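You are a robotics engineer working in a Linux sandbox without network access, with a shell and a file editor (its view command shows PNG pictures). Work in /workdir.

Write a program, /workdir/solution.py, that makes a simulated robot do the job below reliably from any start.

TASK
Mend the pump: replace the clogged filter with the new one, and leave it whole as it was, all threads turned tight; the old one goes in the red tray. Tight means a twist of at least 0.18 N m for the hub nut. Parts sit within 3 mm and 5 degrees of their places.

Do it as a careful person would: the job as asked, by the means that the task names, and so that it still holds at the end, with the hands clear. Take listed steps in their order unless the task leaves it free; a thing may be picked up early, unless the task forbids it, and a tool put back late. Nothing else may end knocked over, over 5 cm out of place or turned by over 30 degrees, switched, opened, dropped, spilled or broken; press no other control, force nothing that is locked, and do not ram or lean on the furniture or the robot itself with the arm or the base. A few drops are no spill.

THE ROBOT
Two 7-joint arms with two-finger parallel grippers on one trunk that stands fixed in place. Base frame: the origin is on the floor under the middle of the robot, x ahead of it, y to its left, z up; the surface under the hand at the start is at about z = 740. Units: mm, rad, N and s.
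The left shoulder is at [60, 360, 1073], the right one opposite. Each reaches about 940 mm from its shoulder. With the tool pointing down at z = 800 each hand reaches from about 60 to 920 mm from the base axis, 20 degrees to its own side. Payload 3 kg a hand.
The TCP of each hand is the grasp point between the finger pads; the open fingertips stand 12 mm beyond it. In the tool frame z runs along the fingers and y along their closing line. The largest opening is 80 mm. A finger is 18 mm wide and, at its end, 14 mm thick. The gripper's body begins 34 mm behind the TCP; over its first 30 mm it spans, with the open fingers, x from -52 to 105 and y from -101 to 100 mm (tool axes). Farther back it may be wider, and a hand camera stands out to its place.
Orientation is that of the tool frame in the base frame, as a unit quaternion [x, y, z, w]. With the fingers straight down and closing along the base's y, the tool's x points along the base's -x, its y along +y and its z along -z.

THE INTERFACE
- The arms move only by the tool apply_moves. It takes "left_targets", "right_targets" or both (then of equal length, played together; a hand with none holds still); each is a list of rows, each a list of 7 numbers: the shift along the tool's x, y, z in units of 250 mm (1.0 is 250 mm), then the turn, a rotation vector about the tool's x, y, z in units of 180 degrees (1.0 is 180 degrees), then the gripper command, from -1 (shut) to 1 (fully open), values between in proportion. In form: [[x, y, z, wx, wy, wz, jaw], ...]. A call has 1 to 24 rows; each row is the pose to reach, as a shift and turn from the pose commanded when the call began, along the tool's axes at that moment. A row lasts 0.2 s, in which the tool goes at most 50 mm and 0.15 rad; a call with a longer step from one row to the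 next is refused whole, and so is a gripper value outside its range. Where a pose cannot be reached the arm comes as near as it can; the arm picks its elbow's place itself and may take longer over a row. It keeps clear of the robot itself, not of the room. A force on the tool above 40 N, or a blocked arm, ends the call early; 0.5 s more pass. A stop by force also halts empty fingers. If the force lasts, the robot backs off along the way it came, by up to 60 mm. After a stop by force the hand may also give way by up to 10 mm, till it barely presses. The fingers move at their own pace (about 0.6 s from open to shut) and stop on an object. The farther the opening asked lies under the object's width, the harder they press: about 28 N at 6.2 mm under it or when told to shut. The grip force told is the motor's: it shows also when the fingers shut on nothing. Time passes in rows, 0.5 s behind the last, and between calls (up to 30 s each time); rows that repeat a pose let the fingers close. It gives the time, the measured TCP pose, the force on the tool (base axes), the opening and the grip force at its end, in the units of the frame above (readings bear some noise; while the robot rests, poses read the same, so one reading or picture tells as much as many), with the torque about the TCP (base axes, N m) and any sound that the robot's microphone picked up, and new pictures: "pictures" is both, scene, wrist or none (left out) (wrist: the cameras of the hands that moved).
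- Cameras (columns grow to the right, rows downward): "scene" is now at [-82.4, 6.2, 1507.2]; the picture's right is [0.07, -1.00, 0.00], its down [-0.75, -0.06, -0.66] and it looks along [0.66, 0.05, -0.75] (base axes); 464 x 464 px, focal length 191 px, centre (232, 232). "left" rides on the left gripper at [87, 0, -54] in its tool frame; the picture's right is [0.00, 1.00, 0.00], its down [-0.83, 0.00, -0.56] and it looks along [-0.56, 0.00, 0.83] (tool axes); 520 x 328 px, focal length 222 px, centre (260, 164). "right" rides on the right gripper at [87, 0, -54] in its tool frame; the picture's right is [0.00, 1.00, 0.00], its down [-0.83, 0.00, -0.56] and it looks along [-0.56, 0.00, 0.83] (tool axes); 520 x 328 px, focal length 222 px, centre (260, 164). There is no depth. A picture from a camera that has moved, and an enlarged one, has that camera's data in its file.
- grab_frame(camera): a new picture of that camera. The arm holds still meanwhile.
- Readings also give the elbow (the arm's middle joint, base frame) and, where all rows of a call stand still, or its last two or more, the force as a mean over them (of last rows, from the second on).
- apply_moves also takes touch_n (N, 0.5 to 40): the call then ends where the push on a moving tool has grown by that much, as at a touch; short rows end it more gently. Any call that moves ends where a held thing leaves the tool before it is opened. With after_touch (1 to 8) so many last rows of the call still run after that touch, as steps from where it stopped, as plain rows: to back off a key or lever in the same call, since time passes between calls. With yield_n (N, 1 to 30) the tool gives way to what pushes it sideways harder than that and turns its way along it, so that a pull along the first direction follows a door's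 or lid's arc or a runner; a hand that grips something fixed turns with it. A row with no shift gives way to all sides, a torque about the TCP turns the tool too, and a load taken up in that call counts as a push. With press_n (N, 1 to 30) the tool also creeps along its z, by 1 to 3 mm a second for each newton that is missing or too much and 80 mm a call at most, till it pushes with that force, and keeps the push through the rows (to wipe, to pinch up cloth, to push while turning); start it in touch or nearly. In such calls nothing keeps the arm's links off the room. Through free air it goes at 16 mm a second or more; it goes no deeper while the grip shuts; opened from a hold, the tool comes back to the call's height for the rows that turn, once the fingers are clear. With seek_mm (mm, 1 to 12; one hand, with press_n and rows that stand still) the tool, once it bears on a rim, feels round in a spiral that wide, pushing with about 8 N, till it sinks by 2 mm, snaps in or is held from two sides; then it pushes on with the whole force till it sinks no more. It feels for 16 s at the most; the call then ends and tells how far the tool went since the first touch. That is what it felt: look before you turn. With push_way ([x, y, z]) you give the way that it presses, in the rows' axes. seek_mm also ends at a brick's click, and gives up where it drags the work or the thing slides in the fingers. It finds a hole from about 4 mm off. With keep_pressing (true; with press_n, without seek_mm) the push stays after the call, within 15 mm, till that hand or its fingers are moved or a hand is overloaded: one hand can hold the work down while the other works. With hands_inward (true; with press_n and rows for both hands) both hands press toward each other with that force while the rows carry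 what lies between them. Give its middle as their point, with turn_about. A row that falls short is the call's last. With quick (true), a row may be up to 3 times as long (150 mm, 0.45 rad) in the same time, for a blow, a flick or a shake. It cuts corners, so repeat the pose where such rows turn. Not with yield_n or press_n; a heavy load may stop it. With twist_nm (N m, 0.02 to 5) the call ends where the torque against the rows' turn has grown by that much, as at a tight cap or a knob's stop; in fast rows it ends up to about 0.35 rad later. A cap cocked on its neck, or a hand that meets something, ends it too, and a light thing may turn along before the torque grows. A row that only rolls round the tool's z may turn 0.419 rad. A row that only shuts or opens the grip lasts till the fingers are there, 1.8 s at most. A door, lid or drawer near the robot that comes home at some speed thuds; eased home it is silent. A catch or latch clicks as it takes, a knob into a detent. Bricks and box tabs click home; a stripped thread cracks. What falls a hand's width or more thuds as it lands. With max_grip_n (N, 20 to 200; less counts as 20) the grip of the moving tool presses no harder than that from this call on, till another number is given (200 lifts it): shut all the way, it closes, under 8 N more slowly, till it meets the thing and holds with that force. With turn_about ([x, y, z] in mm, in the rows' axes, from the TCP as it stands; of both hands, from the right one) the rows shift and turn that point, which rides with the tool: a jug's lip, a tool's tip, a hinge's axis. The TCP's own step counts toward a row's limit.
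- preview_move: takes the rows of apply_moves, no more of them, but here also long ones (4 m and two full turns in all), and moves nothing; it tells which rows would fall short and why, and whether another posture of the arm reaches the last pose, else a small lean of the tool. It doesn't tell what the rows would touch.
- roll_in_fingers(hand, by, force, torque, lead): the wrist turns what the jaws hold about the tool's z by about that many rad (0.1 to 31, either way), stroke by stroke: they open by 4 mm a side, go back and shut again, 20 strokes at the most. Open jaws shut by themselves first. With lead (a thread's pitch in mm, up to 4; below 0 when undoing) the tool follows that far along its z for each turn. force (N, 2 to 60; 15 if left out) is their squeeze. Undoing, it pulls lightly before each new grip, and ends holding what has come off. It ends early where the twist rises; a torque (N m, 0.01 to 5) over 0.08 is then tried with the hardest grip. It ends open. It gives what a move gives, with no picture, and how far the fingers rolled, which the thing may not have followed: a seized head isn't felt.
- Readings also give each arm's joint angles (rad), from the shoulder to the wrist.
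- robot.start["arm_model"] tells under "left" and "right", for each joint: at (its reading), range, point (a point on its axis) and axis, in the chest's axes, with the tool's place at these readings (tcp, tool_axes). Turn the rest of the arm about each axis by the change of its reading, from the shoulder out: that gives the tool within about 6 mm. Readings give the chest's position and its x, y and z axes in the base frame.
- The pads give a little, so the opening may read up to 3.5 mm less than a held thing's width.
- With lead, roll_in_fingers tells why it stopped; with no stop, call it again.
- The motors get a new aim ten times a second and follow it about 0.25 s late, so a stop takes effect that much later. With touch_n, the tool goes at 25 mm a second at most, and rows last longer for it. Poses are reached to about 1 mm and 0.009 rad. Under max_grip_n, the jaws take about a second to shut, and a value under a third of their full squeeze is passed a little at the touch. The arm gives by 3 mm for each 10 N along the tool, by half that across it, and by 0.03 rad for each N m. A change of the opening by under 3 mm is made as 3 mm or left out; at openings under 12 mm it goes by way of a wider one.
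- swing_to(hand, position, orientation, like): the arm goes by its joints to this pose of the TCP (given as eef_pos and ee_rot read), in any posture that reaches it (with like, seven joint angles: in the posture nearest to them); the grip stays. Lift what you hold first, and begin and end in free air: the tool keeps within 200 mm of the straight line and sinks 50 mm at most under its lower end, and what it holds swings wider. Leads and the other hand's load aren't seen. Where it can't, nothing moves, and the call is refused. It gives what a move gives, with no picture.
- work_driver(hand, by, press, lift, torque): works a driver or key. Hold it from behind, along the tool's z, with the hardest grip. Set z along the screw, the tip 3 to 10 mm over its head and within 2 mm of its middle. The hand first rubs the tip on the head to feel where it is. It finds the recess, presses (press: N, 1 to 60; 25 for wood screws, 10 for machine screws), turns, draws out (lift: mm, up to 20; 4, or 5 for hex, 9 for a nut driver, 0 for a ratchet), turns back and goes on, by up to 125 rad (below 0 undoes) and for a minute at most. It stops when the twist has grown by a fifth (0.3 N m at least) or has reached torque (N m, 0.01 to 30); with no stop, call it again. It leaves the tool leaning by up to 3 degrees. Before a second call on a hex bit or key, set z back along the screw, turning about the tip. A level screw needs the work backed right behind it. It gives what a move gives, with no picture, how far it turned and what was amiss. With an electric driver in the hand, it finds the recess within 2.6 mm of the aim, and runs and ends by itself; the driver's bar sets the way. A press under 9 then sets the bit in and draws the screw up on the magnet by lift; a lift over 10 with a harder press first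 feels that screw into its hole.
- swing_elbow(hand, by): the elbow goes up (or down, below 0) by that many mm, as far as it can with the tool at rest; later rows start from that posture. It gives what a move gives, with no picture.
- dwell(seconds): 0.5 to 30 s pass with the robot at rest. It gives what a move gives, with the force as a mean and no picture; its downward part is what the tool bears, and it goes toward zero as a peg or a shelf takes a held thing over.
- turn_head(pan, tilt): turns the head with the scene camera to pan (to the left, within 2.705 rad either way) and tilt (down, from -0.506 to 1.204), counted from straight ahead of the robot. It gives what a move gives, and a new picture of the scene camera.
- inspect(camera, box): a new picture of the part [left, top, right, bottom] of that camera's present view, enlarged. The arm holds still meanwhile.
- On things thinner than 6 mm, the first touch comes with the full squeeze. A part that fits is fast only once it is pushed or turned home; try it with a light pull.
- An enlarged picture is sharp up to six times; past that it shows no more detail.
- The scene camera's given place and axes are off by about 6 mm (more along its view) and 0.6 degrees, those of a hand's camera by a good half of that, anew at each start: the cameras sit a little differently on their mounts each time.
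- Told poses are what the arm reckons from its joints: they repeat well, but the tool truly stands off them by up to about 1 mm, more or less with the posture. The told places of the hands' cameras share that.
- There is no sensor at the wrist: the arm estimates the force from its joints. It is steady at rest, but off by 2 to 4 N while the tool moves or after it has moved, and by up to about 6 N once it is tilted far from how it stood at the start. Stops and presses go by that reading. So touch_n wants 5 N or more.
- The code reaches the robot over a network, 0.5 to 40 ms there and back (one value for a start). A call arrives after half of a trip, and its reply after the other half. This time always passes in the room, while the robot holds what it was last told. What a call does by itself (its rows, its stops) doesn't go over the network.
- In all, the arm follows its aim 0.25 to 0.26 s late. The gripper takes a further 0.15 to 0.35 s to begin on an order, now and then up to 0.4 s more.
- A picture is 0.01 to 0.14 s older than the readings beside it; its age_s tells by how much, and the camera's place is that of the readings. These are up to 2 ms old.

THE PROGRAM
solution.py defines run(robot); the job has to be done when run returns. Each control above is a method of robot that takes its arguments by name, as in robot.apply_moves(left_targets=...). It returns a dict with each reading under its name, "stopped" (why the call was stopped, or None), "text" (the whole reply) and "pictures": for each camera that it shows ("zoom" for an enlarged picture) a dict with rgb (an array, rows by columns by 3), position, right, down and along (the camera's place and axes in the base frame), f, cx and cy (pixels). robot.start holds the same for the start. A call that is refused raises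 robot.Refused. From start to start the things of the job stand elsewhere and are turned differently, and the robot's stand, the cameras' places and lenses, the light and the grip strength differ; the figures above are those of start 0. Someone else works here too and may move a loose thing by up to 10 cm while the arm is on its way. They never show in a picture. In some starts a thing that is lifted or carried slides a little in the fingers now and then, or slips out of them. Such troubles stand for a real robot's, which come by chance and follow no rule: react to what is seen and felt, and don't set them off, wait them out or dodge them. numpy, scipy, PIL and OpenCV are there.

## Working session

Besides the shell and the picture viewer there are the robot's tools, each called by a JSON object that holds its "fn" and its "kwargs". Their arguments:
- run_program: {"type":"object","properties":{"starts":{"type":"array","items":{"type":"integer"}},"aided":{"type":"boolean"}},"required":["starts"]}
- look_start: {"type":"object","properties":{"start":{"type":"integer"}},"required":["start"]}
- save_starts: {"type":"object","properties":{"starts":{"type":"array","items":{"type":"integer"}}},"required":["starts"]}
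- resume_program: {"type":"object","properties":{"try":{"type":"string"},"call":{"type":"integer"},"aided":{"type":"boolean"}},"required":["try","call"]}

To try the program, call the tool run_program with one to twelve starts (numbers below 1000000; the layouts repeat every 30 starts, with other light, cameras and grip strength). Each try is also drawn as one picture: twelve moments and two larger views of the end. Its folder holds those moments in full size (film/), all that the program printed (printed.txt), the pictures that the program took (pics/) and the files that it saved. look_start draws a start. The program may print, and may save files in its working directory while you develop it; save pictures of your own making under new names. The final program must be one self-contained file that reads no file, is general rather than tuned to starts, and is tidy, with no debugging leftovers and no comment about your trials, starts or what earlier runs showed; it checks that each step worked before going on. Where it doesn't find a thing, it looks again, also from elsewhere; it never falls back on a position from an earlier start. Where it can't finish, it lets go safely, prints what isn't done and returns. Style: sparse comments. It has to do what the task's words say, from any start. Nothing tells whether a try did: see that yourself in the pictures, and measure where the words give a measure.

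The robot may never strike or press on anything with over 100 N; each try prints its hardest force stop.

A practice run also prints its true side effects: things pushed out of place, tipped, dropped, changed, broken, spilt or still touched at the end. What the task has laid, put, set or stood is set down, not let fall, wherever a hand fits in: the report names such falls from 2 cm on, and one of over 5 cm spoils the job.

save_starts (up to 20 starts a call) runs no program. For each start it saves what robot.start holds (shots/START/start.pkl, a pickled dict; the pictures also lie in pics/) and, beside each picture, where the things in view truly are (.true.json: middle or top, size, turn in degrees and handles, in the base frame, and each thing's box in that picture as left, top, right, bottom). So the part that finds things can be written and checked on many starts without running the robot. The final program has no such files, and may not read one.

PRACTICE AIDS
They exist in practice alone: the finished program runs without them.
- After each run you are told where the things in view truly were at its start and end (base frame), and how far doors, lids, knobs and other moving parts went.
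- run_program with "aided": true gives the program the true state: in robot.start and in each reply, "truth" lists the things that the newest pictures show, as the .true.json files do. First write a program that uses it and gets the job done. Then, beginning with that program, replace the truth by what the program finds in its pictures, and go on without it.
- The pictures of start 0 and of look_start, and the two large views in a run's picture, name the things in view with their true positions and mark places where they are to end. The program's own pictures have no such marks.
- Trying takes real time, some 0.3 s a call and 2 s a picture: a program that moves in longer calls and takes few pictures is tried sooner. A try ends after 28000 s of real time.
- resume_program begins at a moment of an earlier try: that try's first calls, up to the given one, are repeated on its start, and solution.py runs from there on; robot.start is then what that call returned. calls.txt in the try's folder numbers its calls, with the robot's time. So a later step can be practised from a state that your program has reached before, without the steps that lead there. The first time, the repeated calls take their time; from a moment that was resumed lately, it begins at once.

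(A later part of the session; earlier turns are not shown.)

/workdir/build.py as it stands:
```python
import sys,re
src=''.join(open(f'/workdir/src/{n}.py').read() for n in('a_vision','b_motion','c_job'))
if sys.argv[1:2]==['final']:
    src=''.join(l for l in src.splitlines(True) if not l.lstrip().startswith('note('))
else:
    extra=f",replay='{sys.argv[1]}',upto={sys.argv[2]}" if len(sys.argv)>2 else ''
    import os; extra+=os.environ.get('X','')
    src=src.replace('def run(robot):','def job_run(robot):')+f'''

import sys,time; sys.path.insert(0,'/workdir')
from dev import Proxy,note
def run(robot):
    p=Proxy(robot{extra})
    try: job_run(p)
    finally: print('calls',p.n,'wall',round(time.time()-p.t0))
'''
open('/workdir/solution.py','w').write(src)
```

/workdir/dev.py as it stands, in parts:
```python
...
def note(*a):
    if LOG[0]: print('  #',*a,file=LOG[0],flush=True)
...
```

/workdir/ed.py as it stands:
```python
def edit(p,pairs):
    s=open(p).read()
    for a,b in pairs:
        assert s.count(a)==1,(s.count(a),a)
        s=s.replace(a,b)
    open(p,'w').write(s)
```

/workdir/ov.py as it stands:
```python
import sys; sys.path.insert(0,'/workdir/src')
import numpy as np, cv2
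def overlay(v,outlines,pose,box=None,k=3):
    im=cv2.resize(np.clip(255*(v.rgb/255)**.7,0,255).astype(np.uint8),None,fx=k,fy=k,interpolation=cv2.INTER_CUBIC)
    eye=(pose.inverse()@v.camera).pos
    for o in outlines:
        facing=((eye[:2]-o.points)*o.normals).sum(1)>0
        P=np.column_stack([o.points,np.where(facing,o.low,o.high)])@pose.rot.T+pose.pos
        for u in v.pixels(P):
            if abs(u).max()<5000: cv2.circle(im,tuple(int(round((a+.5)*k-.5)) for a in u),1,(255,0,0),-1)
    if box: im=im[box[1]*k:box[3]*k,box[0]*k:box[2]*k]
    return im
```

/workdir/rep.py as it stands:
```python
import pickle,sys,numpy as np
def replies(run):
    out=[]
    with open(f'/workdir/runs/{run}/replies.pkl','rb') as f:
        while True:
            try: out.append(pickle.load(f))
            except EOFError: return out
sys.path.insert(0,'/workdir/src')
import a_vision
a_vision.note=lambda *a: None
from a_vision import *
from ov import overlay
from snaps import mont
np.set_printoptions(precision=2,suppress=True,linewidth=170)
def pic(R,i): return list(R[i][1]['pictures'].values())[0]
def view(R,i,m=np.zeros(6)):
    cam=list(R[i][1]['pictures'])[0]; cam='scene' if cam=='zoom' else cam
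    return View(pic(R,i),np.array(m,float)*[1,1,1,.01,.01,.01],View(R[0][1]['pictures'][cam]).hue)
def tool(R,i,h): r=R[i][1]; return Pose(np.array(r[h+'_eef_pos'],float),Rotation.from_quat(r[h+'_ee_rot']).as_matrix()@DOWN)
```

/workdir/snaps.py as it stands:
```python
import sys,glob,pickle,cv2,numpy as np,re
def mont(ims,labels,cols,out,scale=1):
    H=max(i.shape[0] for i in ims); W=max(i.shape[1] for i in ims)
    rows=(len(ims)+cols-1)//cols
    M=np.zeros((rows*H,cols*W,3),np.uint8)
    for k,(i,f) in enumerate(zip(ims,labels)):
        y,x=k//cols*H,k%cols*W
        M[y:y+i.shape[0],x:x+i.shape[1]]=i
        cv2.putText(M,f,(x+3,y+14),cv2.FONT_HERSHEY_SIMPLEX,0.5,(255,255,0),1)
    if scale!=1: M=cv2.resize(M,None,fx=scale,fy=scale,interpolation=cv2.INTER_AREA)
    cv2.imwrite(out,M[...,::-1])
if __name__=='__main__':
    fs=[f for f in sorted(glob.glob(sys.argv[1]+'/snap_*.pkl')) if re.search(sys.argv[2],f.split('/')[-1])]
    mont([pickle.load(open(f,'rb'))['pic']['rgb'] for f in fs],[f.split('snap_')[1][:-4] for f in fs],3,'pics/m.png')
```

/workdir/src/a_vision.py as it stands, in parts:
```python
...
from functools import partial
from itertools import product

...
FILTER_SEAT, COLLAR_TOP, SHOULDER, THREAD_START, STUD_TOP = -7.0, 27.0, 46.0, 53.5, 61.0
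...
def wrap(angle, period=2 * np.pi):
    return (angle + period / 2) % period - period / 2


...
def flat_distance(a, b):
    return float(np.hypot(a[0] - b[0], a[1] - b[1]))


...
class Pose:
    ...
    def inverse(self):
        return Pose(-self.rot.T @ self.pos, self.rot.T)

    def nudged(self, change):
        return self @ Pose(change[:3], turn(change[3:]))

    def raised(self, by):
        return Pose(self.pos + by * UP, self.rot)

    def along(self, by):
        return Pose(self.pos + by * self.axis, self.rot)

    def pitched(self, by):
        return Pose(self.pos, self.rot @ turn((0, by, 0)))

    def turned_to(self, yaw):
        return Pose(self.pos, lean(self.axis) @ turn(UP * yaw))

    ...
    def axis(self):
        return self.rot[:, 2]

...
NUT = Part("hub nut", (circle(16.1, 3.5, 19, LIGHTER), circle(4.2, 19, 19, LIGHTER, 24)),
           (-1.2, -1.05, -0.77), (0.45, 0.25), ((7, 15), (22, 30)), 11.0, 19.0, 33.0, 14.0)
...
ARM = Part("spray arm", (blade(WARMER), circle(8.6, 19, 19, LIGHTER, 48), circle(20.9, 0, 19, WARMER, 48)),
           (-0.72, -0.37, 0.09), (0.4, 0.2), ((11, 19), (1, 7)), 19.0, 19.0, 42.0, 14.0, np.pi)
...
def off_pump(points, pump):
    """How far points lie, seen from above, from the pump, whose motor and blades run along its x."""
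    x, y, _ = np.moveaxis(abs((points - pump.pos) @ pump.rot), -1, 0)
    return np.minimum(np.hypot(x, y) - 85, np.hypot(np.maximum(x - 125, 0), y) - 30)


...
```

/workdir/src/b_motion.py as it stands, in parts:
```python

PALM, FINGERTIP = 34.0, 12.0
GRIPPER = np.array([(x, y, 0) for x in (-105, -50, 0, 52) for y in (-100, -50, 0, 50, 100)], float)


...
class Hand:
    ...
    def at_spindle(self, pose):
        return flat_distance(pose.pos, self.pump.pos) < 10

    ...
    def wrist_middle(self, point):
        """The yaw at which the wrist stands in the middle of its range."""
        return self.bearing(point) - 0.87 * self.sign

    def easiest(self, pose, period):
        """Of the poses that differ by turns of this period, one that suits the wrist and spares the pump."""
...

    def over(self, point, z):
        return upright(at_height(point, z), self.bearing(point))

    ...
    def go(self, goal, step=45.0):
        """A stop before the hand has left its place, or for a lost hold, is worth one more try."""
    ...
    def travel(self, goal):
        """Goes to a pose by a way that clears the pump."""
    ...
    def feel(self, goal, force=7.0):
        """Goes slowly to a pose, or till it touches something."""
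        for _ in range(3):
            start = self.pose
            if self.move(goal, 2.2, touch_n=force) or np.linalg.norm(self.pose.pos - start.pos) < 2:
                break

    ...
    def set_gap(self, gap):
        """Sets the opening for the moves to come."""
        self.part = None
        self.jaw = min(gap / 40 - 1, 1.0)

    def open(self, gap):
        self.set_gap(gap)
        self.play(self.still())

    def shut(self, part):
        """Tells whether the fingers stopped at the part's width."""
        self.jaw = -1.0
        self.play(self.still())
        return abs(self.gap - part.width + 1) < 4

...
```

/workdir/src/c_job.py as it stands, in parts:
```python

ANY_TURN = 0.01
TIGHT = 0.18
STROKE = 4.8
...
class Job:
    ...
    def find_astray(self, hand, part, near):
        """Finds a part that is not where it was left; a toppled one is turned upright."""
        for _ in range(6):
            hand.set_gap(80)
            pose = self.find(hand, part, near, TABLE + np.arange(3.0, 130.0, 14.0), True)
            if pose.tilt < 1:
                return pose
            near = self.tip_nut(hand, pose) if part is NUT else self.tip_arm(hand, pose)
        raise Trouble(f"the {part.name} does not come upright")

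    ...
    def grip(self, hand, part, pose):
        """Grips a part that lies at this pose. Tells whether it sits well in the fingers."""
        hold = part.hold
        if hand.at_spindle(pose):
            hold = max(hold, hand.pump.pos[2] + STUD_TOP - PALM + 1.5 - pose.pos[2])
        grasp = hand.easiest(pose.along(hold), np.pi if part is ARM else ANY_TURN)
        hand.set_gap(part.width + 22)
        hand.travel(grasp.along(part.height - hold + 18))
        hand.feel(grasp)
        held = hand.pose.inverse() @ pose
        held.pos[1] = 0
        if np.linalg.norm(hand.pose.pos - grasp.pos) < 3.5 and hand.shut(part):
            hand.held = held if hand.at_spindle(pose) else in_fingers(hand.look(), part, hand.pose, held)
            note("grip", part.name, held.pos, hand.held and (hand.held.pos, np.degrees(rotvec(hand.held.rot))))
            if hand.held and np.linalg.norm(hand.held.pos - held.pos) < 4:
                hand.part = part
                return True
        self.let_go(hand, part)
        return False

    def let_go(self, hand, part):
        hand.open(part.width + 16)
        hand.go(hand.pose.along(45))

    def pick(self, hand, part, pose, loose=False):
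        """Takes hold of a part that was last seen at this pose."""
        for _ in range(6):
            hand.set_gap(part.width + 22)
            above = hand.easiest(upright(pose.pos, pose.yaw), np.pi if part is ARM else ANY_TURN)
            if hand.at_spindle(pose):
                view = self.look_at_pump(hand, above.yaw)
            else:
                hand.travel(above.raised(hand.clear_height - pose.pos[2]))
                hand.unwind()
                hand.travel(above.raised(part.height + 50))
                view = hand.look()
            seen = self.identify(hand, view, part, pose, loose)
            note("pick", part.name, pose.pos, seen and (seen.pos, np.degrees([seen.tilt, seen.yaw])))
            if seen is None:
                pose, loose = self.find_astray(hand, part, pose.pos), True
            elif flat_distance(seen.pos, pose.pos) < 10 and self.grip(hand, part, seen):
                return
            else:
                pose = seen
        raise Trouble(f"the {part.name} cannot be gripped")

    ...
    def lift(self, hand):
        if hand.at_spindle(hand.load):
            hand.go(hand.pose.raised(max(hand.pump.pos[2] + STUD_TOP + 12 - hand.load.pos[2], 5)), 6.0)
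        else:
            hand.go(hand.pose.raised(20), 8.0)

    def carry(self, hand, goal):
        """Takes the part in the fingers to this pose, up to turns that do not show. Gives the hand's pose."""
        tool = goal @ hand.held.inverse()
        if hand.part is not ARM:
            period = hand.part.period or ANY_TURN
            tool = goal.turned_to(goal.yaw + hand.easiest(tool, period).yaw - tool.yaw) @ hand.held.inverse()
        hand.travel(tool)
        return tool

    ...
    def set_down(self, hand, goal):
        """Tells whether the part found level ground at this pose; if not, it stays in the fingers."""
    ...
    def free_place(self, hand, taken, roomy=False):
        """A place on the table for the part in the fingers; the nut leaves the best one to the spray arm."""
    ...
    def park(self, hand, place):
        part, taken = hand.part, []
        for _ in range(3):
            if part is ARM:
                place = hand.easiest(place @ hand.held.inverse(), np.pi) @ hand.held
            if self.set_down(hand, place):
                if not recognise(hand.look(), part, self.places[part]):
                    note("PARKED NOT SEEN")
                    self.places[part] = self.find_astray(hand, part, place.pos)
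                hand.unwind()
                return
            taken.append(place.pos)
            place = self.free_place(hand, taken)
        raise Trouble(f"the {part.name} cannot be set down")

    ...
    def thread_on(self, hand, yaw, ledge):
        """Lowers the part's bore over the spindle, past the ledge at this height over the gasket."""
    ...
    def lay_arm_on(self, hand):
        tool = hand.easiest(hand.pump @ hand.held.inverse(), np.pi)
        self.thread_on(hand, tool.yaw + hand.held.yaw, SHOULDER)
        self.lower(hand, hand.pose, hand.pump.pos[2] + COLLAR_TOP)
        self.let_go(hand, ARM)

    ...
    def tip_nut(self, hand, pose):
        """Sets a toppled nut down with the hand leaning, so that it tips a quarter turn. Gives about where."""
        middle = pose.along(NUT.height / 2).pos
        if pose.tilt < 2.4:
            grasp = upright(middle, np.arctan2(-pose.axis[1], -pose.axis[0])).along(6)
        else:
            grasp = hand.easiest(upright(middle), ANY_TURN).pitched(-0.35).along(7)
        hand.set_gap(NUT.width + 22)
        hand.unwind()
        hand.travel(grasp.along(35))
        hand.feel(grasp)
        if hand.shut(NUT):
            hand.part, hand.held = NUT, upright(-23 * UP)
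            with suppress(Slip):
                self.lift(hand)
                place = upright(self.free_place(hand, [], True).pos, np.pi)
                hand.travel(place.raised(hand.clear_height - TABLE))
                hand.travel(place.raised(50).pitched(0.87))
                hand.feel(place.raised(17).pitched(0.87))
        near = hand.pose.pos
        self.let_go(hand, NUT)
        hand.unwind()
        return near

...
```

```bash
cd /workdir && head -30 /tmp/l31.txt; echo ======; cat /tmp/l35.txt; echo ======; head -42 /tmp/l39.txt
```

```text
 # DROP spray arm
82 137.6 carry>travel>go r 7 [471.3, -217.1, 890.4] F [0.4, 2.2, 0.3] Tz -0.02 g 50.7 the held thing left the tool (injected)
 TRUE A[474,-162,797] y-131 t21 f737 O[522,-50,809] y-90 t0 f794
 # SLIP spray arm [ 471.3 -217.1 890.4]
83 138.7 remove_arm>open r 1 [471.4, -217.2, 890.4] F [1.8, 1.4, 0.2] Tz -0.07 g 79.7 
84 139.8 look_from>travel>go r 3 [471.5, -217.2, 899.6] F [-0.5, 1.2, 0.2] Tz -0.08 g 79.7 
85 grab_frame right vantages>look_from>look
86 141.4 pick>travel>go r 5 [476.5, -156.8, 889.3] F [0.8, 1.2, 1.6] Tz -0.07 g 63.7 
87 142.7 pick>travel>go r 4 [476.8, -158.2, 852.8] F [0.3, 2.6, -1.0] Tz -0.05 g 63.7 
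88 grab_frame right remove_arm>pick>look
 # pick spray arm [ 476.46 -157.33 784.54] (([ 475.01, -158.05, 787.26]), ([20.43, 50.96]))
89 143.7 grip>travel>go r 2 [476.4, -157.9, 889.7] F [0.8, 0.3, 2.1] Tz 0.0 g 63.7 
90 145.0 grip>travel>go r 4 [472.6, -169.9, 888.9] F [0.0, 3.8, -0.6] Tz 0.05 g 63.7 
91 146.7 grip>travel>go r 6 [472.2, -171.2, 821.4] F [-0.3, 1.1, -0.8] Tz 0.1 g 63.7 
92 148.2 pick>grip>feel r 12 {'touch_n': 7.0} [473.4, -168.5, 815.2] F [0.1, 2.0, 1.1] Tz 0.09 g 63.7 stopped in row 5 (right hand): the force on the 
93 149.4 pick>grip>feel r 9 {'touch_n': 7.0} [473.5, -168.4, 814.7] F [0.2, 2.6, 1.2] Tz 0.09 g 63.7 stopped in row 3 (right hand): the force on the t
94 150.5 grip>let_go>open r 1 [473.6, -168.5, 814.7] F [0.2, 2.2, 0.8] Tz 0.08 g 57.5 
95 151.4 grip>let_go>go r 2 [470.1, -184.0, 857.3] F [0.5, 1.2, -0.9] Tz -0.02 g 57.7 
96 152.8 pick>travel>go r 2 [470.2, -183.7, 888.5] F [-1.2, 1.4, -1.0] Tz 0.08 g 63.7 
97 154.1 pick>travel>go r 4 [474.8, -158.1, 888.7] F [1.6, -0.3, -0.5] Tz -0.18 g 63.7 
98 155.4 pick>travel>go r 4 [474.8, -158.3, 856.4] F [1.2, 1.7, 1.3] Tz -0.11 g 63.7 
99 grab_frame right remove_arm>pick>look
 # pick spray arm [ 475.01 -158.05 787.26] (([ 474.99, -158.19, 787.54]), ([20.65, 50.98]))
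100 156.3 grip>travel>go r 2 [475.0, -158.4, 889.7] F [0.8, 2.1, -1.0] Tz 0.01 g 63.7 
101 157.6 grip>travel>go r 4 [472.5, -171.2, 889.1] F [-0.3, 3.3, 0.7] Tz -0.03 g 63.7 
102 159.3 grip>travel>go r 6 [471.5, -170.2, 821.3] F [2.6, 1.6, 1.5] Tz 0.03 g 63.7 
103 161.1 pick>grip>feel r 12 {'touch_n': 7.0} [473.3, -168.2, 814.7] F [0.2, 3.1, 0.7] Tz -0.04 g 63.6 stopped in row 6 (right hand): the force on th
104 162.1 pick>grip>feel r 8 {'touch_n': 7.0} [473.3, -168.4, 815.1] F [0.9, 0.7, 0.5] Tz -0.03 g 63.6 stopped in row 3 (right hand): the force on the
 TRUE O[522,-50,810] y-90 t0 f794
105 163.2 grip>let_go>open r 1 [473.3, -168.4, 815.0] F [1.8, 0.8, -0.5] Tz -0.04 g 57.5 
======
 # DROP spray arm
83 137.6 carry>travel>go r 5 [477.3, -306.9, 890.0] F [2.0, -0.4, -0.1] Tz -0.16 g 51.0 the held thing left the tool (injected)
 TRUE A[485,-231,764] y-34 t11 f738
 # SLIP spray arm [ 477.3 -306.9 890. ]
84 138.7 remove_arm>open r 1 [477.4, -306.8, 890.0] F [0.3, -2.0, 0.1] Tz -0.17 g 79.9 
 TRUE A[487,-228,763] y-33 t11 f738
85 141.8 look_from>travel>go r 13 [477.3, -307.1, 900.6] F [0.8, -2.5, -0.4] Tz -0.19 g 79.9 
 TRUE A[490,-224,763] y-32 t10 f738
86 grab_frame right vantages>look_from>look
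87 144.4 look_from>travel>go r 6 [501.7, -229.4, 888.5] F [0.1, -1.5, -1.7] Tz -0.18 g 79.9 
88 grab_frame right find_arm_on_edge>look_from>look
89 146.2 look_from>travel>go r 6 [421.8, -314.3, 999.9] F [1.9, -1.1, -1.8] Tz -0.14 g 79.9 
90 grab_frame right vantages>look_from>look
91 147.9 pick>travel>go r 6 [492.1, -222.3, 887.9] F [1.1, -2.2, -0.5] Tz -0.09 g 63.9 
92 149.6 pick>travel>go r 6 [492.9, -223.3, 819.4] F [2.2, -2.5, -1.8] Tz -0.25 g 63.9 
93 grab_frame right remove_arm>pick>look
 # pick spray arm [ 492.63 -222.95 749.64] (([ 490.05, -225.94, 753.77]), ([ 11.78, -32.91]))
94 150.8 grip>travel>go r 3 [492.6, -223.2, 889.7] F [1.3, -1.6, -1.2] Tz -0.21 g 63.9 
95 151.9 grip>travel>go r 3 [491.2, -218.4, 888.6] F [0.0, -2.2, -1.1] Tz -0.26 g 63.9 
96 154.0 grip>travel>go r 8 [491.7, -218.2, 802.4] F [-8.1, -7.2, 29.8] Tz 0.1 g 62.2 
 TRUE O[526,-96,809] y-68 t0 f794
97 155.1 pick>grip>feel r 18 {'touch_n': 7.0} [492.6, -218.3, 801.6] F [-0.4, -4.7, 4.9] Tz -0.2 g 63.2 stopped in row 3 (right hand): the force on th
98 156.2 grip>let_go>open r 1 [492.2, -218.3, 801.5] F [-0.1, -2.9, -1.4] Tz -0.12 g 57.8 
 TRUE O[526,-96,810] y-68 t0 f794
99 157.1 grip>let_go>go r 2 [492.3, -211.0, 846.3] F [0.2, -1.4, -1.0] Tz -0.06 g 57.8 
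100 158.4 pick>travel>go r 2 [491.6, -211.4, 889.0] F [0.3, -1.9, 0.8] Tz -0.21 g 63.9 
101 159.6 pick>travel>go r 3 [490.7, -225.4, 888.9] F [0.5, -0.6, -1.9] Tz -0.1 g 63.9 
102 161.3 pick>travel>go r 6 [489.5, -225.6, 822.9] F [1.4, -2.4, -0.3] Tz -0.1 g 63.9 
103 grab_frame right remove_arm>pick>look
 # pick spray arm [ 490.05 -225.94 753.77] (([ 489.85, -225.93, 753.44]), ([ 11.73, -32.84]))
104 162.4 grip>travel>go r 3 [489.1, -226.0, 889.0] F [1.6, -2.2, -1.1] Tz -0.18 g 63.9 
105 163.5 grip>travel>go r 3 [490.6, -218.3, 888.6] F [0.2, -1.3, -1.9] Tz -0.27 g 63.9 
106 165.7 grip>travel>go r 8 [492.3, -217.7, 802.2] F [0.1, -5.1, 2.4] Tz -0.21 g 63.2 stopped in row 8 (right hand): the force on the tool passed 
 TRUE O[526,-96,809] y-68 t0 f794
107 166.9 give_up>open l 1 [480.1, 399.7, 1040.5] F [1.0, 1.1, -0.6] Tz -0.03 g 79.9 
 TRUE O[526,-96,810] y-68 t0 f794
108 167.8 rest>travel>go l 2 [480.1, 399.7, 1040.4] F [1.0, 1.1, -0.5] Tz -0.03 g 79.9 
109 168.9 give_up>open r 1 [490.5, -221.2, 803.8] F [-4.1, -12.8, 6.4] Tz -0.05 g 74.8 
 TRUE P[534,-112,801] y-68 t0 f740 O[526,-95,809] y-68 t0 f794
110 170.0 rest>travel>go r 3 [491.9, -217.3, 887.6] F [0.2, -1.3, -0.1] Tz -0.2 g 79.9 
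 TRUE O[526,-94,810] y-68 t0 f794
111 171.9 rest>travel>go r 7 [480.6, -400.4, 1039.2] F [0.7, -2.3, -2.6] Tz -0.06 g 79.9 
======
 # DROP hub nut
65 109.4 carry>travel>go r 8 [475.2, -11.1, 889.2] F [0.2, -1.2, 0.7] Tz -0.27 g 41.6 the held thing left the tool (injected)
 TRUE N[512,0,810] y-147 t0 f801
 # SLIP hub nut [475.2 -11.1 889.2]
66 110.5 remove_nut>open r 1 [475.3, -11.1, 889.3] F [-0.2, -1.2, 0.7] Tz -0.21 g 79.6 
67 114.4 look_from>travel>go r 17 [475.4, -10.4, 899.9] F [-1.2, 0.1, 1.1] Tz -0.04 g 79.6 
68 grab_frame right vantages>look_from>look
69 116.5 pick>travel>go r 7 [511.6, -0.1, 889.5] F [-1.2, -1.3, 1.5] Tz -0.07 g 54.5 
70 117.6 pick>travel>go r 3 [512.4, 0.3, 870.1] F [-0.7, -0.6, 2.4] Tz 0.26 g 54.5 
71 grab_frame right remove_nut>pick>look
 # pick hub nut [512.3 -0.3 801.3] (([512.22, -1.79, 802.19]), ([ 0.47, -0. ]))
72 119.0 grip>travel>go r 4 [512.4, -1.7, 850.8] F [-8.2, -3.9, 25.9] Tz -0.07 g 53.4 
 TRUE A[582,20,839] y-130 t6 f813
73 120.0 pick>grip>feel r 17 {'touch_n': 7.0} [513.6, -2.5, 851.1] F [-2.7, -1.9, 4.0] Tz -0.01 g 54.3 stopped in row 3 (right hand): the force on the
 TRUE A[582,20,838] y-128 t5 f816
74 121.1 grip>let_go>open r 1 [513.9, -1.6, 851.4] F [0.2, -0.7, 3.5] Tz -0.02 g 49.2 
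 TRUE A[582,20,838] y-130 t5 f817
75 122.0 grip>let_go>go r 2 [510.7, -1.9, 894.8] F [-1.3, -0.6, 0.2] Tz -0.34 g 49.2 
 TRUE A[582,20,838] y-130 t1 f826
76 123.0 pick>travel>go r 2 [512.0, -2.1, 889.2] F [-1.8, -0.2, -0.5] Tz -0.06 g 55.3 
 TRUE A[582,20,838] y-130 t0 f828
77 124.1 pick>travel>go r 3 [512.8, -1.8, 870.9] F [-0.5, 0.2, 1.8] Tz -0.06 g 55.3 
78 grab_frame right remove_nut>pick>look
 # pick hub nut [512.22 -1.79 802.19] (([512.3 , -2.23, 802.72]), ([ 0.78, -0.01]))
79 125.4 grip>travel>go r 4 [512.1, -1.8, 850.1] F [-9.3, -6.7, 24.3] Tz -0.16 g 54.1 
 TRUE A[582,20,839] y-130 t6 f813
80 126.5 pick>grip>feel r 17 {'touch_n': 7.0} [512.6, -2.0, 850.4] F [-4.7, -2.3, 4.0] Tz 0.0 g 54.7 stopped in row 3 (right hand): the force on the t
 TRUE A[582,20,838] y-129 t5 f816
81 127.7 grip>let_go>open r 1 [513.5, -2.0, 850.9] F [-2.2, -0.7, 4.4] Tz 0.04 g 48.6 
 TRUE A[582,20,838] y-130 t5 f816
82 128.8 grip>let_go>go r 3 [509.7, -1.7, 894.8] F [-0.5, 0.9, 0.2] Tz -0.1 g 48.6 
 TRUE A[582,21,838] y-130 t1 f826
83 129.7 pick>travel>go r 2 [512.4, -2.8, 888.5] F [0.3, -0.3, 1.1] Tz 0.03 g 54.5 
 TRUE A[582,20,838] y-130 t0 f828
84 130.8 pick>travel>go r 3 [512.5, -2.0, 872.1] F [-0.3, 0.0, 1.3] Tz 0.12 g 54.5 
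85 grab_frame right remove_nut>pick>look
 # pick hub nut [512.3 -2.23 802.72] (([512.13, -1.34, 801.63]), ([ 0.49, -0. ]))
86 132.1 grip>travel>go r 4 [512.6, -1.7, 850.6] F [-10.0, -9.0, 27.2] Tz -0.14 g 53.2 
 TRUE A[582,20,839] y-131 t7 f812
87 133.2 pick>grip>feel r 17 {'touch_n': 7.0} [513.0, -1.7, 851.0] F [-4.2, -2.0, 5.7] Tz 0.0 g 54.0 stopped in row 3 (right hand): the force on the t
 TRUE A[582,21,838] y-130 t5 f817
88 134.1 grip>let_go>open r 1 [514.0, -1.4, 851.2] F [-0.7, 0.0, 4.0] Tz 0.03 g 48.8 
```

```bash
cd /workdir && cat > t1.py <<'E'
from rep import *
from PIL import Image
ims=[]
for run,ks in (('029_start31',(85,88)),('029_start35',(90,93)),('029_start39',(68,71))):
    R=replies(run); ims.append(np.vstack([pic(R,i)['rgb'] for i in ks]))
Image.fromarray(np.hstack(ims)).save('t.png')
print([t for t in R[68][1]['truth'] if 'pump' in t['name']])
E
python3 t1.py
```

```text
[{'name': 'dishwasher pump', 'centre': [570.0, 6.0, 801.0], 'size': [254.0, 164.0, 122.0], 'yaw': -130.0, 'tilt': 0, 'foot_top_z': [740.0, 862.0]}, {'name': 'pump leaflet', 'centre': [888.0, 20.0, 873.0], 'size': [420.0, 193.0, 265.0], 'yaw': -97.0, 'tilt': 0, 'foot_top_z': [740.0, 1005.0]}]
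```

View /workdir/t.png

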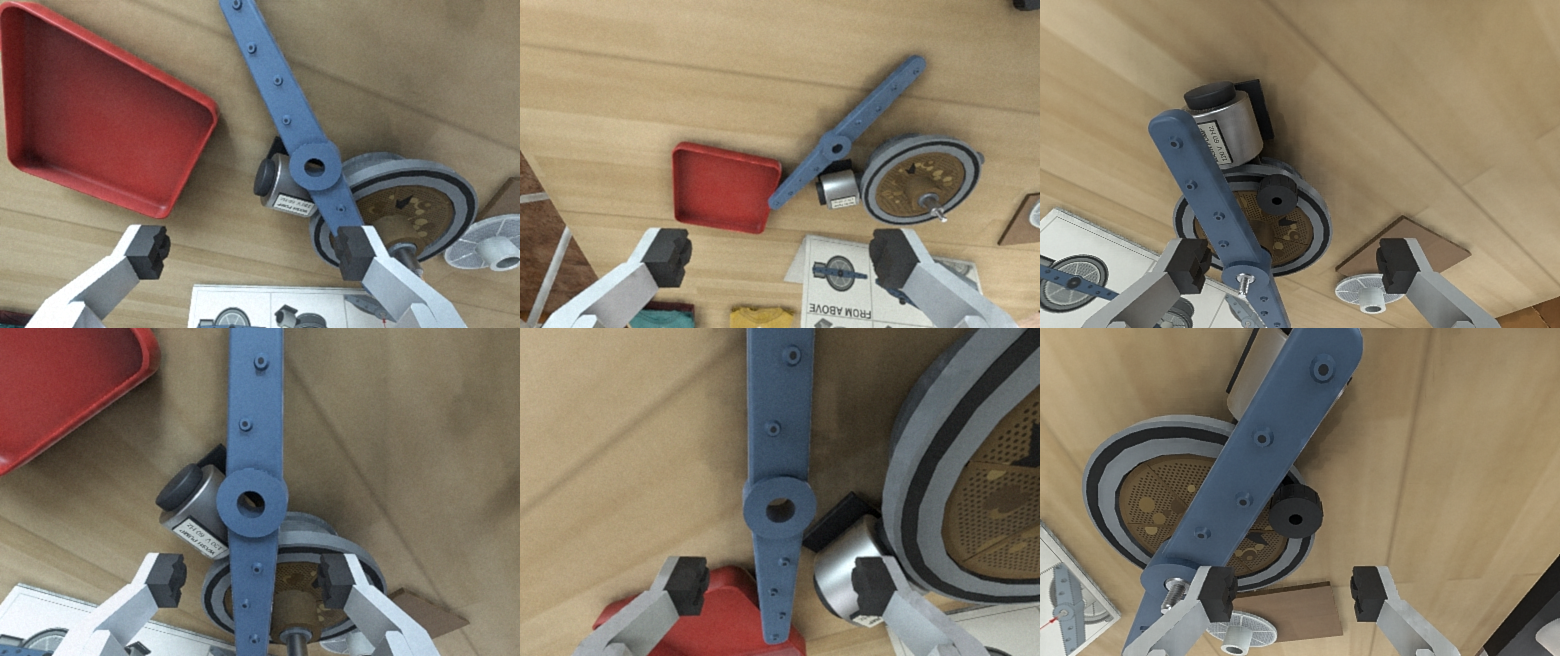

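```bash
cd /workdir && python3 - <<'E'
from ed import edit
edit('src/b_motion.py',[('''GRIPPER = np.array([(x, y, 0) for x in (-105, -50, 0, 52) for y in (-100, -50, 0, 50, 100)], float)
''','''GRIPPER = np.array(list(product(np.linspace(-105, 52, 13), np.linspace(-100, 100, 17), [PALM])))
'''),
('''    def over(self, point, z):''','''    def easiest_for_load(self, goal):
        """Of the poses that look alike for the part in the fingers, one that suits the hand."""
        tool = goal @ self.held.inverse()
        return goal.turned_to(goal.yaw + self.easiest(tool, self.part.period or ANY_TURN).yaw - tool.yaw)

    def overlap(self, pose, gap, blades):
        """How deep the gripper would reach into the pump, its spindle and, if they are on, the blades."""
        tips = list(product((-12, 0, 12), np.outer((-1, 1), gap / 2 + np.array([0, 10, 20])).ravel(), [-FINGERTIP]))
        points = np.vstack([GRIPPER, tips]) @ pose.rot.T + pose.pos
        x, y, z = ((points - self.pump.pos) @ self.pump.rot).T
        depths = [np.minimum(-off_pump(points, self.pump), -z), np.minimum(22 - np.hypot(x, y), STUD_TOP - z),
                  np.min([150 - abs(x), 18 - abs(y), SHOULDER - z], axis=0) * blades]
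        return np.maximum(np.max(depths, axis=1), 0).sum()

    def over(self, point, z):'''),
('''    def shut(self, part):
        """Tells whether the fingers stopped at the part's width."""''','''    def shut(self, width):
        """Tells whether the fingers stopped at this width."""'''),
("abs(self.gap - part.width + 1) < 4","abs(self.gap - width + 1) < 4"),
("PALM, FINGERTIP = 34.0, 12.0\n","PALM, FINGERTIP = 34.0, 12.0\nANY_TURN = 0.01\n"),
])
s=open('src/c_job.py').read()
s=s.replace('hand.shut(NUT)','hand.shut(NUT.width)').replace('hand.shut(part)','hand.shut(part.width)').replace('ANY_TURN = 0.01\n','')
open('src/c_job.py','w').write(s)
edit('src/c_job.py',[('''        tool = goal @ hand.held.inverse()
        if hand.part is not ARM:
            period = hand.part.period or ANY_TURN
            tool = goal.turned_to(goal.yaw + hand.easiest(tool, period).yaw - tool.yaw) @ hand.held.inverse()
        hand.travel(tool)
''','''        tool = (goal if hand.part is ARM else hand.easiest_for_load(goal)) @ hand.held.inverse()
        hand.travel(tool)
'''),
('''            if part is ARM:
                place = hand.easiest(place @ hand.held.inverse(), np.pi) @ hand.held
            if self.set_down(hand, place):
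''','''            if self.set_down(hand, hand.easiest_for_load(place)):
'''),
('''        tool = hand.easiest(hand.pump @ hand.held.inverse(), np.pi)
        self.thread_on(hand, tool.yaw + hand.held.yaw, SHOULDER)
''','''        self.thread_on(hand, hand.easiest_for_load(hand.pump).yaw, SHOULDER)
'''),
('''    def let_go(self, hand, part):''','''    def take_clear(self, hand, part, pose, choice):
        """Takes a part that is hard to get at to a free place, by a makeshift hold. Gives where it then lies."""
        if part is ARM:
            width = 27
            holds = [pose.nudged(np.array([x, 0, 14, 0, 0, yaw])) for x, yaw in product((-80, 80), (0, np.pi))]
        else:
            width = part.width
            holds = [pose.along(part.hold + 2).turned_to(yaw).pitched(pitch)
                     for yaw, pitch in product(np.arange(12) * np.pi / 6, (0, 0.6))]

        def cost(hold):
            roll = abs(wrap(hold.yaw - hand.wrist_middle(hold.pos)))
            return hand.overlap(hold, width + 14, part is NUT) + 3 * hold.tilt + roll + 99 * (roll > 2.8)

        grasp = sorted(holds, key=cost)[choice % len(holds)]
        note("CLEAR", part.name, grasp.pos, np.degrees([grasp.yaw, grasp.tilt]), np.sort([cost(hold) for hold in holds])[:4])
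        hand.set_gap(width + 14)
        hand.travel(grasp.along((hand.clear_height - grasp.pos[2]) / grasp.axis[2]))
        hand.feel(grasp)
        if np.linalg.norm(hand.pose.pos - grasp.pos) < 7 and hand.shut(width):
            hand.part, hand.held = part, hand.pose.inverse() @ pose
            with suppress(Slip):
                self.lift(hand)
                self.park(hand, self.free_place(hand, []))
                return self.places[part]
        hand.open(width + 14)
        hand.go(hand.pose.along(45), 15.0)
        return pose

    def let_go(self, hand, part):'''),
('''        for _ in range(6):
            hand.set_gap(part.width + 22)
            above =''','''        failures = 0
        for _ in range(9):
            hand.set_gap(part.width + 22)
            above ='''),
('''            elif flat_distance(seen.pos, pose.pos) < 10 and self.grip(hand, part, seen):
                return
            else:
                pose = seen
''','''            elif flat_distance(seen.pos, pose.pos) > 10:
                pose = seen
            elif failures % 3 < 2 and self.grip(hand, part, seen):
                return
            else:
                pose = seen if hand.at_spindle(seen) else self.take_clear(hand, part, seen, failures)
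                failures += 1
'''),
('''        hand.set_gap(part.width + 22)
        hand.travel(grasp.along(part.height - hold + 18))
''','''        if not hand.at_spindle(pose) and hand.overlap(grasp, part.width + 22, part is NUT) > 2:
            return False
        hand.set_gap(part.width + 22)
        hand.travel(grasp.along(part.height - hold + 18))
''')])
edit('src/c_job.py',[("elif failures % 3 < 2 and self.grip","elif self.grip")])
E
grep -n "GRIPPER" src/*.py; sed -n '/    def grip(self/,/    def pick_off_pump/p' src/c_job.py
```

```text
src/b_motion.py:5:GRIPPER = np.array(list(product(np.linspace(-105, 52, 13), np.linspace(-100, 100, 17), [PALM])))
src/b_motion.py:110:            body = pose.pos + GRIPPER @ turn(UP * yaw).T
src/b_motion.py:124:        points = np.vstack([GRIPPER, tips]) @ pose.rot.T + pose.pos
    def grip(self, hand, part, pose):
        """Grips a part that lies at this pose. Tells whether it sits well in the fingers."""
        hold = part.hold
        if hand.at_spindle(pose):
            hold = max(hold, hand.pump.pos[2] + STUD_TOP - PALM + 1.5 - pose.pos[2])
        grasp = hand.easiest(pose.along(hold), np.pi if part is ARM else ANY_TURN)
        if not hand.at_spindle(pose) and hand.overlap(grasp, part.width + 22, part is NUT) > 2:
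            return False
        hand.set_gap(part.width + 22)
        hand.travel(grasp.along(part.height - hold + 18))
        hand.feel(grasp)
        held = hand.pose.inverse() @ pose
        held.pos[1] = 0
        if np.linalg.norm(hand.pose.pos - grasp.pos) < 3.5 and hand.shut(part.width):
            hand.held = held if hand.at_spindle(pose) else in_fingers(hand.look(), part, hand.pose, held)
            note("grip", part.name, held.pos, hand.held and (hand.held.pos, np.degrees(rotvec(hand.held.rot))))
            if hand.held and np.linalg.norm(hand.held.pos - held.pos) < 4:
                hand.part = part
                return True
        self.let_go(hand, part)
        return False

    def take_clear(self, hand, part, pose, choice):
        """Takes a part that is hard to get at to a free place, by a makeshift hold. Gives where it then lies."""
        if part is ARM:
            width = 27
            holds = [pose.nudged(np.array([x, 0, 14, 0, 0, yaw])) for x, yaw in product((-80, 80), (0, np.pi))]
        else:
            width = part.width
            holds = [pose.along(part.hold + 2).turned_to(yaw).pitched(pitch)
                     for yaw, pitch in product(np.arange(12) * np.pi / 6, (0, 0.6))]

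        def cost(hold):
            roll = abs(wrap(hold.yaw - hand.wrist_middle(hold.pos)))
            return hand.overlap(hold, width + 14, part is NUT) + 3 * hold.tilt + roll + 99 * (roll > 2.8)

        grasp = sorted(holds, key=cost)[choice % len(holds)]
        note("CLEAR", part.name, grasp.pos, np.degrees([grasp.yaw, grasp.tilt]), np.sort([cost(hold) for hold in holds])[:4])
        hand.set_gap(width + 14)
        hand.travel(grasp.along((hand.clear_height - grasp.pos[2]) / grasp.axis[2]))
        hand.feel(grasp)
        if np.linalg.norm(hand.pose.pos - grasp.pos) < 7 and hand.shut(width):
            hand.part, hand.held = part, hand.pose.inverse() @ pose
            with suppress(Slip):
                self.lift(hand)
                self.park(hand, self.free_place(hand, []))
                return self.places[part]
        hand.open(width + 14)
        hand.go(hand.pose.along(45), 15.0)
        return pose

    def let_go(self, hand, part):
        hand.open(part.width + 16)
        hand.go(hand.pose.along(45))

    def pick(self, hand, part, pose, loose=False):
        """Takes hold of a part that was last seen at this pose."""
        failures = 0
        for _ in range(9):
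            hand.set_gap(part.width + 22)
            above = hand.easiest(upright(pose.pos, pose.yaw), np.pi if part is ARM else ANY_TURN)
            if hand.at_spindle(pose):
                view = self.look_at_pump(hand, above.yaw)
            else:
                hand.travel(above.raised(hand.clear_height - pose.pos[2]))
                hand.unwind()
                hand.travel(above.raised(part.height + 50))
                view = hand.look()
            seen = self.identify(hand, view, part, pose, loose)
            note("pick", part.name, pose.pos, seen and (seen.pos, np.degrees([seen.tilt, seen.yaw])))
            if seen is None:
                pose, loose = self.find_astray(hand, part, pose.pos), True
            elif flat_distance(seen.pos, pose.pos) > 10:
                pose = seen
            elif self.grip(hand, part, seen):
                return
            else:
                pose = seen if hand.at_spindle(seen) else self.take_clear(hand, part, seen, failures)
                failures += 1
        raise Trouble(f"the {part.name} cannot be gripped")

    def pick_off_pump(self, hand, part, foot):
```

```bash
cd /workdir && python3 - <<'E'
from ed import edit
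edit('src/b_motion.py',[('''    def overlap(self, pose, gap, blades):
        """How deep the gripper would reach into the pump, its spindle and, if they are on, the blades."""
        tips = list(product((-12, 0, 12), np.outer((-1, 1), gap / 2 + np.array([0, 10, 20])).ravel(), [-FINGERTIP]))
        points = np.vstack([GRIPPER, tips]) @ pose.rot.T + pose.pos
''','''    def grasp(self, part, pose):
        """The hand's pose for the usual grip; on the spindle, the palm has to stay over the stud."""
        hold = part.hold
        if self.at_spindle(pose):
            hold = max(hold, self.pump.pos[2] + STUD_TOP - PALM + 1.5 - pose.pos[2])
        return self.easiest(pose.along(hold), np.pi if part is ARM else ANY_TURN)

    def overlap(self, pose, blades):
        """How deep the gripper would reach into the pump, its spindle and, if they count, the blades."""
        sides = np.outer((-1, 1), 20 * (self.jaw + 1) + np.array([0, 10, 20]))
        points = np.vstack([GRIPPER, *product((-12, 0, 12), sides.flat, [-FINGERTIP])]) @ pose.rot.T + pose.pos
''')])
edit('src/c_job.py',[('''        hold = part.hold
        if hand.at_spindle(pose):
            hold = max(hold, hand.pump.pos[2] + STUD_TOP - PALM + 1.5 - pose.pos[2])
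        grasp = hand.easiest(pose.along(hold), np.pi if part is ARM else ANY_TURN)
        if not hand.at_spindle(pose) and hand.overlap(grasp, part.width + 22, part is NUT) > 2:
            return False
        hand.set_gap(part.width + 22)
        hand.travel(grasp.along(part.height - hold + 18))
''','''        grasp = hand.grasp(part, pose)
        hand.set_gap(part.width + 22)
        hand.travel(Pose(pose.along(part.height + 18).pos, grasp.rot))
'''),
("hand.overlap(hold, width + 14, part is NUT)","hand.overlap(hold, part is NUT)"),
('''        grasp = sorted(holds, key=cost)''','''        hand.set_gap(width + 14)
        grasp = sorted(holds, key=cost)'''),
('''        hand.set_gap(width + 14)
        hand.travel(grasp.along((hand''','''        hand.travel(grasp.along((hand'''),
('''        failures = 0
        for _ in range(9):''','''        misses, choices = 0, count()
        for _ in range(9):'''),
('''                hand.travel(above.raised(part.height + 50))
                view''','''                if not hand.overlap(above.raised(part.height + 45), part is NUT):
                    hand.travel(above.raised(part.height + 50))
                view'''),
('''            elif self.grip(hand, part, seen):
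                return
            else:
                pose = seen if hand.at_spindle(seen) else self.take_clear(hand, part, seen, failures)
                failures += 1
''','''            elif not hand.at_spindle(seen) and (misses > 1 or hand.overlap(hand.grasp(part, seen), part is NUT) > 2):
                pose, misses = self.take_clear(hand, part, seen, next(choices)), 0
            elif self.grip(hand, part, seen):
                return
            else:
                pose, misses = seen, misses + 1
''')])
edit('src/a_vision.py',[("from itertools import product","from itertools import count, product")])
E
grep -n "count" src/*.py | cut -c1-140; python3 build.py 029_start39 68; sed -n 66,70p runs/029_start39/calls.txt
```

```text
src/a_vision.py:5:from itertools import count, product
src/a_vision.py:180:    def peaks(self, score, least, count):
src/a_vision.py:183:        for _ in range(count):
src/a_vision.py:202:def circle(radius, low, high, tone, count=72):
src/a_vision.py:203:    normals = np.array([heading(a)[:2] for a in np.arange(count) * 2 * np.pi / count])
src/a_vision.py:315:    seen = np.reshape([count for _, _, count in traced], (len(outlines), -1)).sum(1)
src/a_vision.py:346:def spot(view, part, middle, reach, foot, count=4):
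src/a_vision.py:351:    return [upright(at_height(point, foot)) for point in plan.peaks(score, 0.15, count)]
src/b_motion.py:129:        """How deep the gripper would reach into the pump, its spindle and, if they count, the blades."""
src/b_motion.py:167:    def still(self, count=1):
src/b_motion.py:168:        return [[0.0] * 6 + [self.jaw]] * count
src/b_motion.py:189:        count = int(max(np.linalg.norm(way[:3]) / step, turning / 0.14)) + 1
src/b_motion.py:190:        stages = [ends[0] + way * min(k / count, 1) for k in range(1, count + 2)]
src/b_motion.py:244:        count = int(np.ceil(abs(angle) / pace))
src/b_motion.py:245:        return self.play([[0, 0, -rise * k / count / 250, 0, 0, -angle * k / count / np.pi, self.jaw]
src/b_motion.py:246:                          for k in range(1, count + 1)], **options)
src/c_job.py:223:        misses, choices = 0, count()
src/c_job.py:481:        """Turns on in small steps to about twice the twist that counts as tight.
66 110.5 s apply_moves
67 114.4 s apply_moves
68 114.4 s grab_frame
69 116.5 s apply_moves
70 117.6 s apply_moves
```

```bash
cd /workdir && python3 - <<'E'
from ed import edit
edit('src/a_vision.py',[("from itertools import count, product","from itertools import product")])
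edit('src/c_job.py',[("misses, choices = 0, count()","misses, choice = 0, 0"),
("                pose, misses = self.take_clear(hand, part, seen, next(choices)), 0\n","                pose, misses, choice = self.take_clear(hand, part, seen, choice), 0, choice + 1\n")])
E
python3 build.py 029_start39 68
```

```text
(no output)
```

{"fn": "resume_program", "kwargs": {"try": "029_start39", "call": 68, "aided": true}}

```text
start 39: the program ran to its end; ended at 485 s after 245 calls; force stops 0; side effects: none; picture: runs/030_start39/film.png
truly, at the start (base frame, mm): dishwasher pump middle [570.0, 6.0, 801.0], turned -130.0 degrees; new filter middle [640.0, 294.0, 762.0], turned -108.0 degrees; blue spray arm middle [582.0, 21.0, 838.0], turned -130.0 degrees; hub nut middle [582.0, 21.0, 857.0], turned -130.0 degrees; clogged filter middle [582.0, 21.0, 809.0], turned -130.0 degrees; dwp scrap top [606.0, -383.0, 744.0], turned -111.0 degrees; red tray middle [606.0, -383.0, 752.0], turned -111.0 degrees; spare part board middle [552.0, 269.0, 744.0], turned -83.0 degrees; pump leaflet middle [888.0, 20.0, 873.0], turned -97.0 degrees
truly, at the end (base frame, mm): dishwasher pump middle [570.0, 6.0, 801.0], turned -131.0 degrees; new filter middle [582.0, 20.0, 810.0], turned -130.0 degrees; blue spray arm middle [583.0, 20.0, 838.0], turned -131.0 degrees; hub nut middle [582.0, 20.0, 857.0], turned 100.0 degrees; clogged filter middle [607.0, -381.0, 759.0], turned -169.0 degrees; dwp scrap top [606.0, -383.0, 744.0], turned -111.0 degrees; red tray middle [606.0, -383.0, 752.0], turned -111.0 degrees; spare part board middle [552.0, 269.0, 744.0], turned -83.0 degrees; kitchen scale middle [570.0, 755.0, 889.0], turned 90.0 degrees
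The pump is mended.
calls 313 wall 491
```

```bash
cd /workdir && python3 build.py 029_start35 86
```

```text
(no output)
```

{"fn": "resume_program", "kwargs": {"try": "029_start35", "call": 86, "aided": true}}

```text
start 35: the program ran to its end; ended at 381 s after 124 calls; force stops 1, the hardest at 40 N; side effects: none; picture: runs/031_start35/film.png
truly, at the start (base frame, mm): dishwasher pump middle [533.0, -113.0, 801.0], turned -68.0 degrees; new filter middle [568.0, 248.0, 763.0], turned 116.0 degrees; blue spray arm middle [526.0, -96.0, 838.0], turned -68.0 degrees; hub nut middle [526.0, -96.0, 857.0], turned -68.0 degrees; clogged filter middle [526.0, -96.0, 809.0], turned -68.0 degrees; dwp scrap top [614.0, -388.0, 744.0], turned -96.0 degrees; red tray middle [614.0, -388.0, 752.0], turned -96.0 degrees; spare part board middle [607.0, 257.0, 744.0], turned -73.0 degrees; pump leaflet middle [839.0, -22.0, 873.0], turned -97.0 degrees
truly, at the end (base frame, mm): dishwasher pump middle [533.0, -113.0, 801.0], turned -68.0 degrees; new filter middle [568.0, 248.0, 763.0], turned 116.0 degrees; blue spray arm middle [490.0, -224.0, 763.0], turned -32.0 degrees; hub nut middle [287.0, -56.0, 749.0], turned -177.0 degrees; clogged filter middle [526.0, -96.0, 810.0], turned -68.0 degrees; dwp scrap top [614.0, -388.0, 744.0], turned -96.0 degrees; red tray middle [614.0, -388.0, 752.0], turned -96.0 degrees; kitchen scale middle [570.0, 705.0, 889.0], turned 90.0 degrees; spare part board middle [607.0, 257.0, 744.0], turned -73.0 degrees
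Stopped: the spray arm cannot be gripped. Not done: take the spray arm off; put the clogged filter in the red tray; fit the new filter; put the spray arm back; screw the hub nut on tight; take the hands clear.
calls 210 wall 199
```

```bash
cd /workdir && python3 build.py 029_start31 85
```

```text
(no output)
```

{"fn": "resume_program", "kwargs": {"try": "029_start31", "call": 85, "aided": true}}

```text
start 31: the program ran to its end; ended at 467 s after 212 calls; force stops 0; side effects: none; picture: runs/032_start31/film.png
truly, at the start (base frame, mm): dishwasher pump middle [522.0, -70.0, 801.0], turned -90.0 degrees; new filter middle [543.0, 171.0, 763.0], turned -85.0 degrees; blue spray arm middle [522.0, -51.0, 838.0], turned -90.0 degrees; hub nut middle [522.0, -51.0, 857.0], turned -90.0 degrees; clogged filter middle [522.0, -51.0, 809.0], turned -90.0 degrees; dwp scrap top [536.0, -350.0, 744.0], turned -101.0 degrees; red tray middle [536.0, -350.0, 752.0], turned -101.0 degrees; spare part board middle [492.0, 192.0, 744.0], turned -72.0 degrees; pump leaflet middle [852.0, 8.0, 873.0], turned -73.0 degrees
truly, at the end (base frame, mm): dishwasher pump middle [522.0, -70.0, 801.0], turned -90.0 degrees; new filter middle [523.0, -51.0, 810.0], turned -31.0 degrees; blue spray arm middle [523.0, -50.0, 838.0], turned -90.0 degrees; hub nut middle [522.0, -51.0, 857.0], turned 114.0 degrees; clogged filter middle [539.0, -350.0, 759.0], turned -126.0 degrees; dwp scrap top [536.0, -350.0, 744.0], turned -101.0 degrees; red tray middle [536.0, -350.0, 752.0], turned -101.0 degrees; spare part board middle [492.0, 192.0, 744.0], turned -72.0 degrees; kitchen scale middle [570.0, 755.0, 889.0], turned 90.0 degrees
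The pump is mended.
calls 297 wall 415
```

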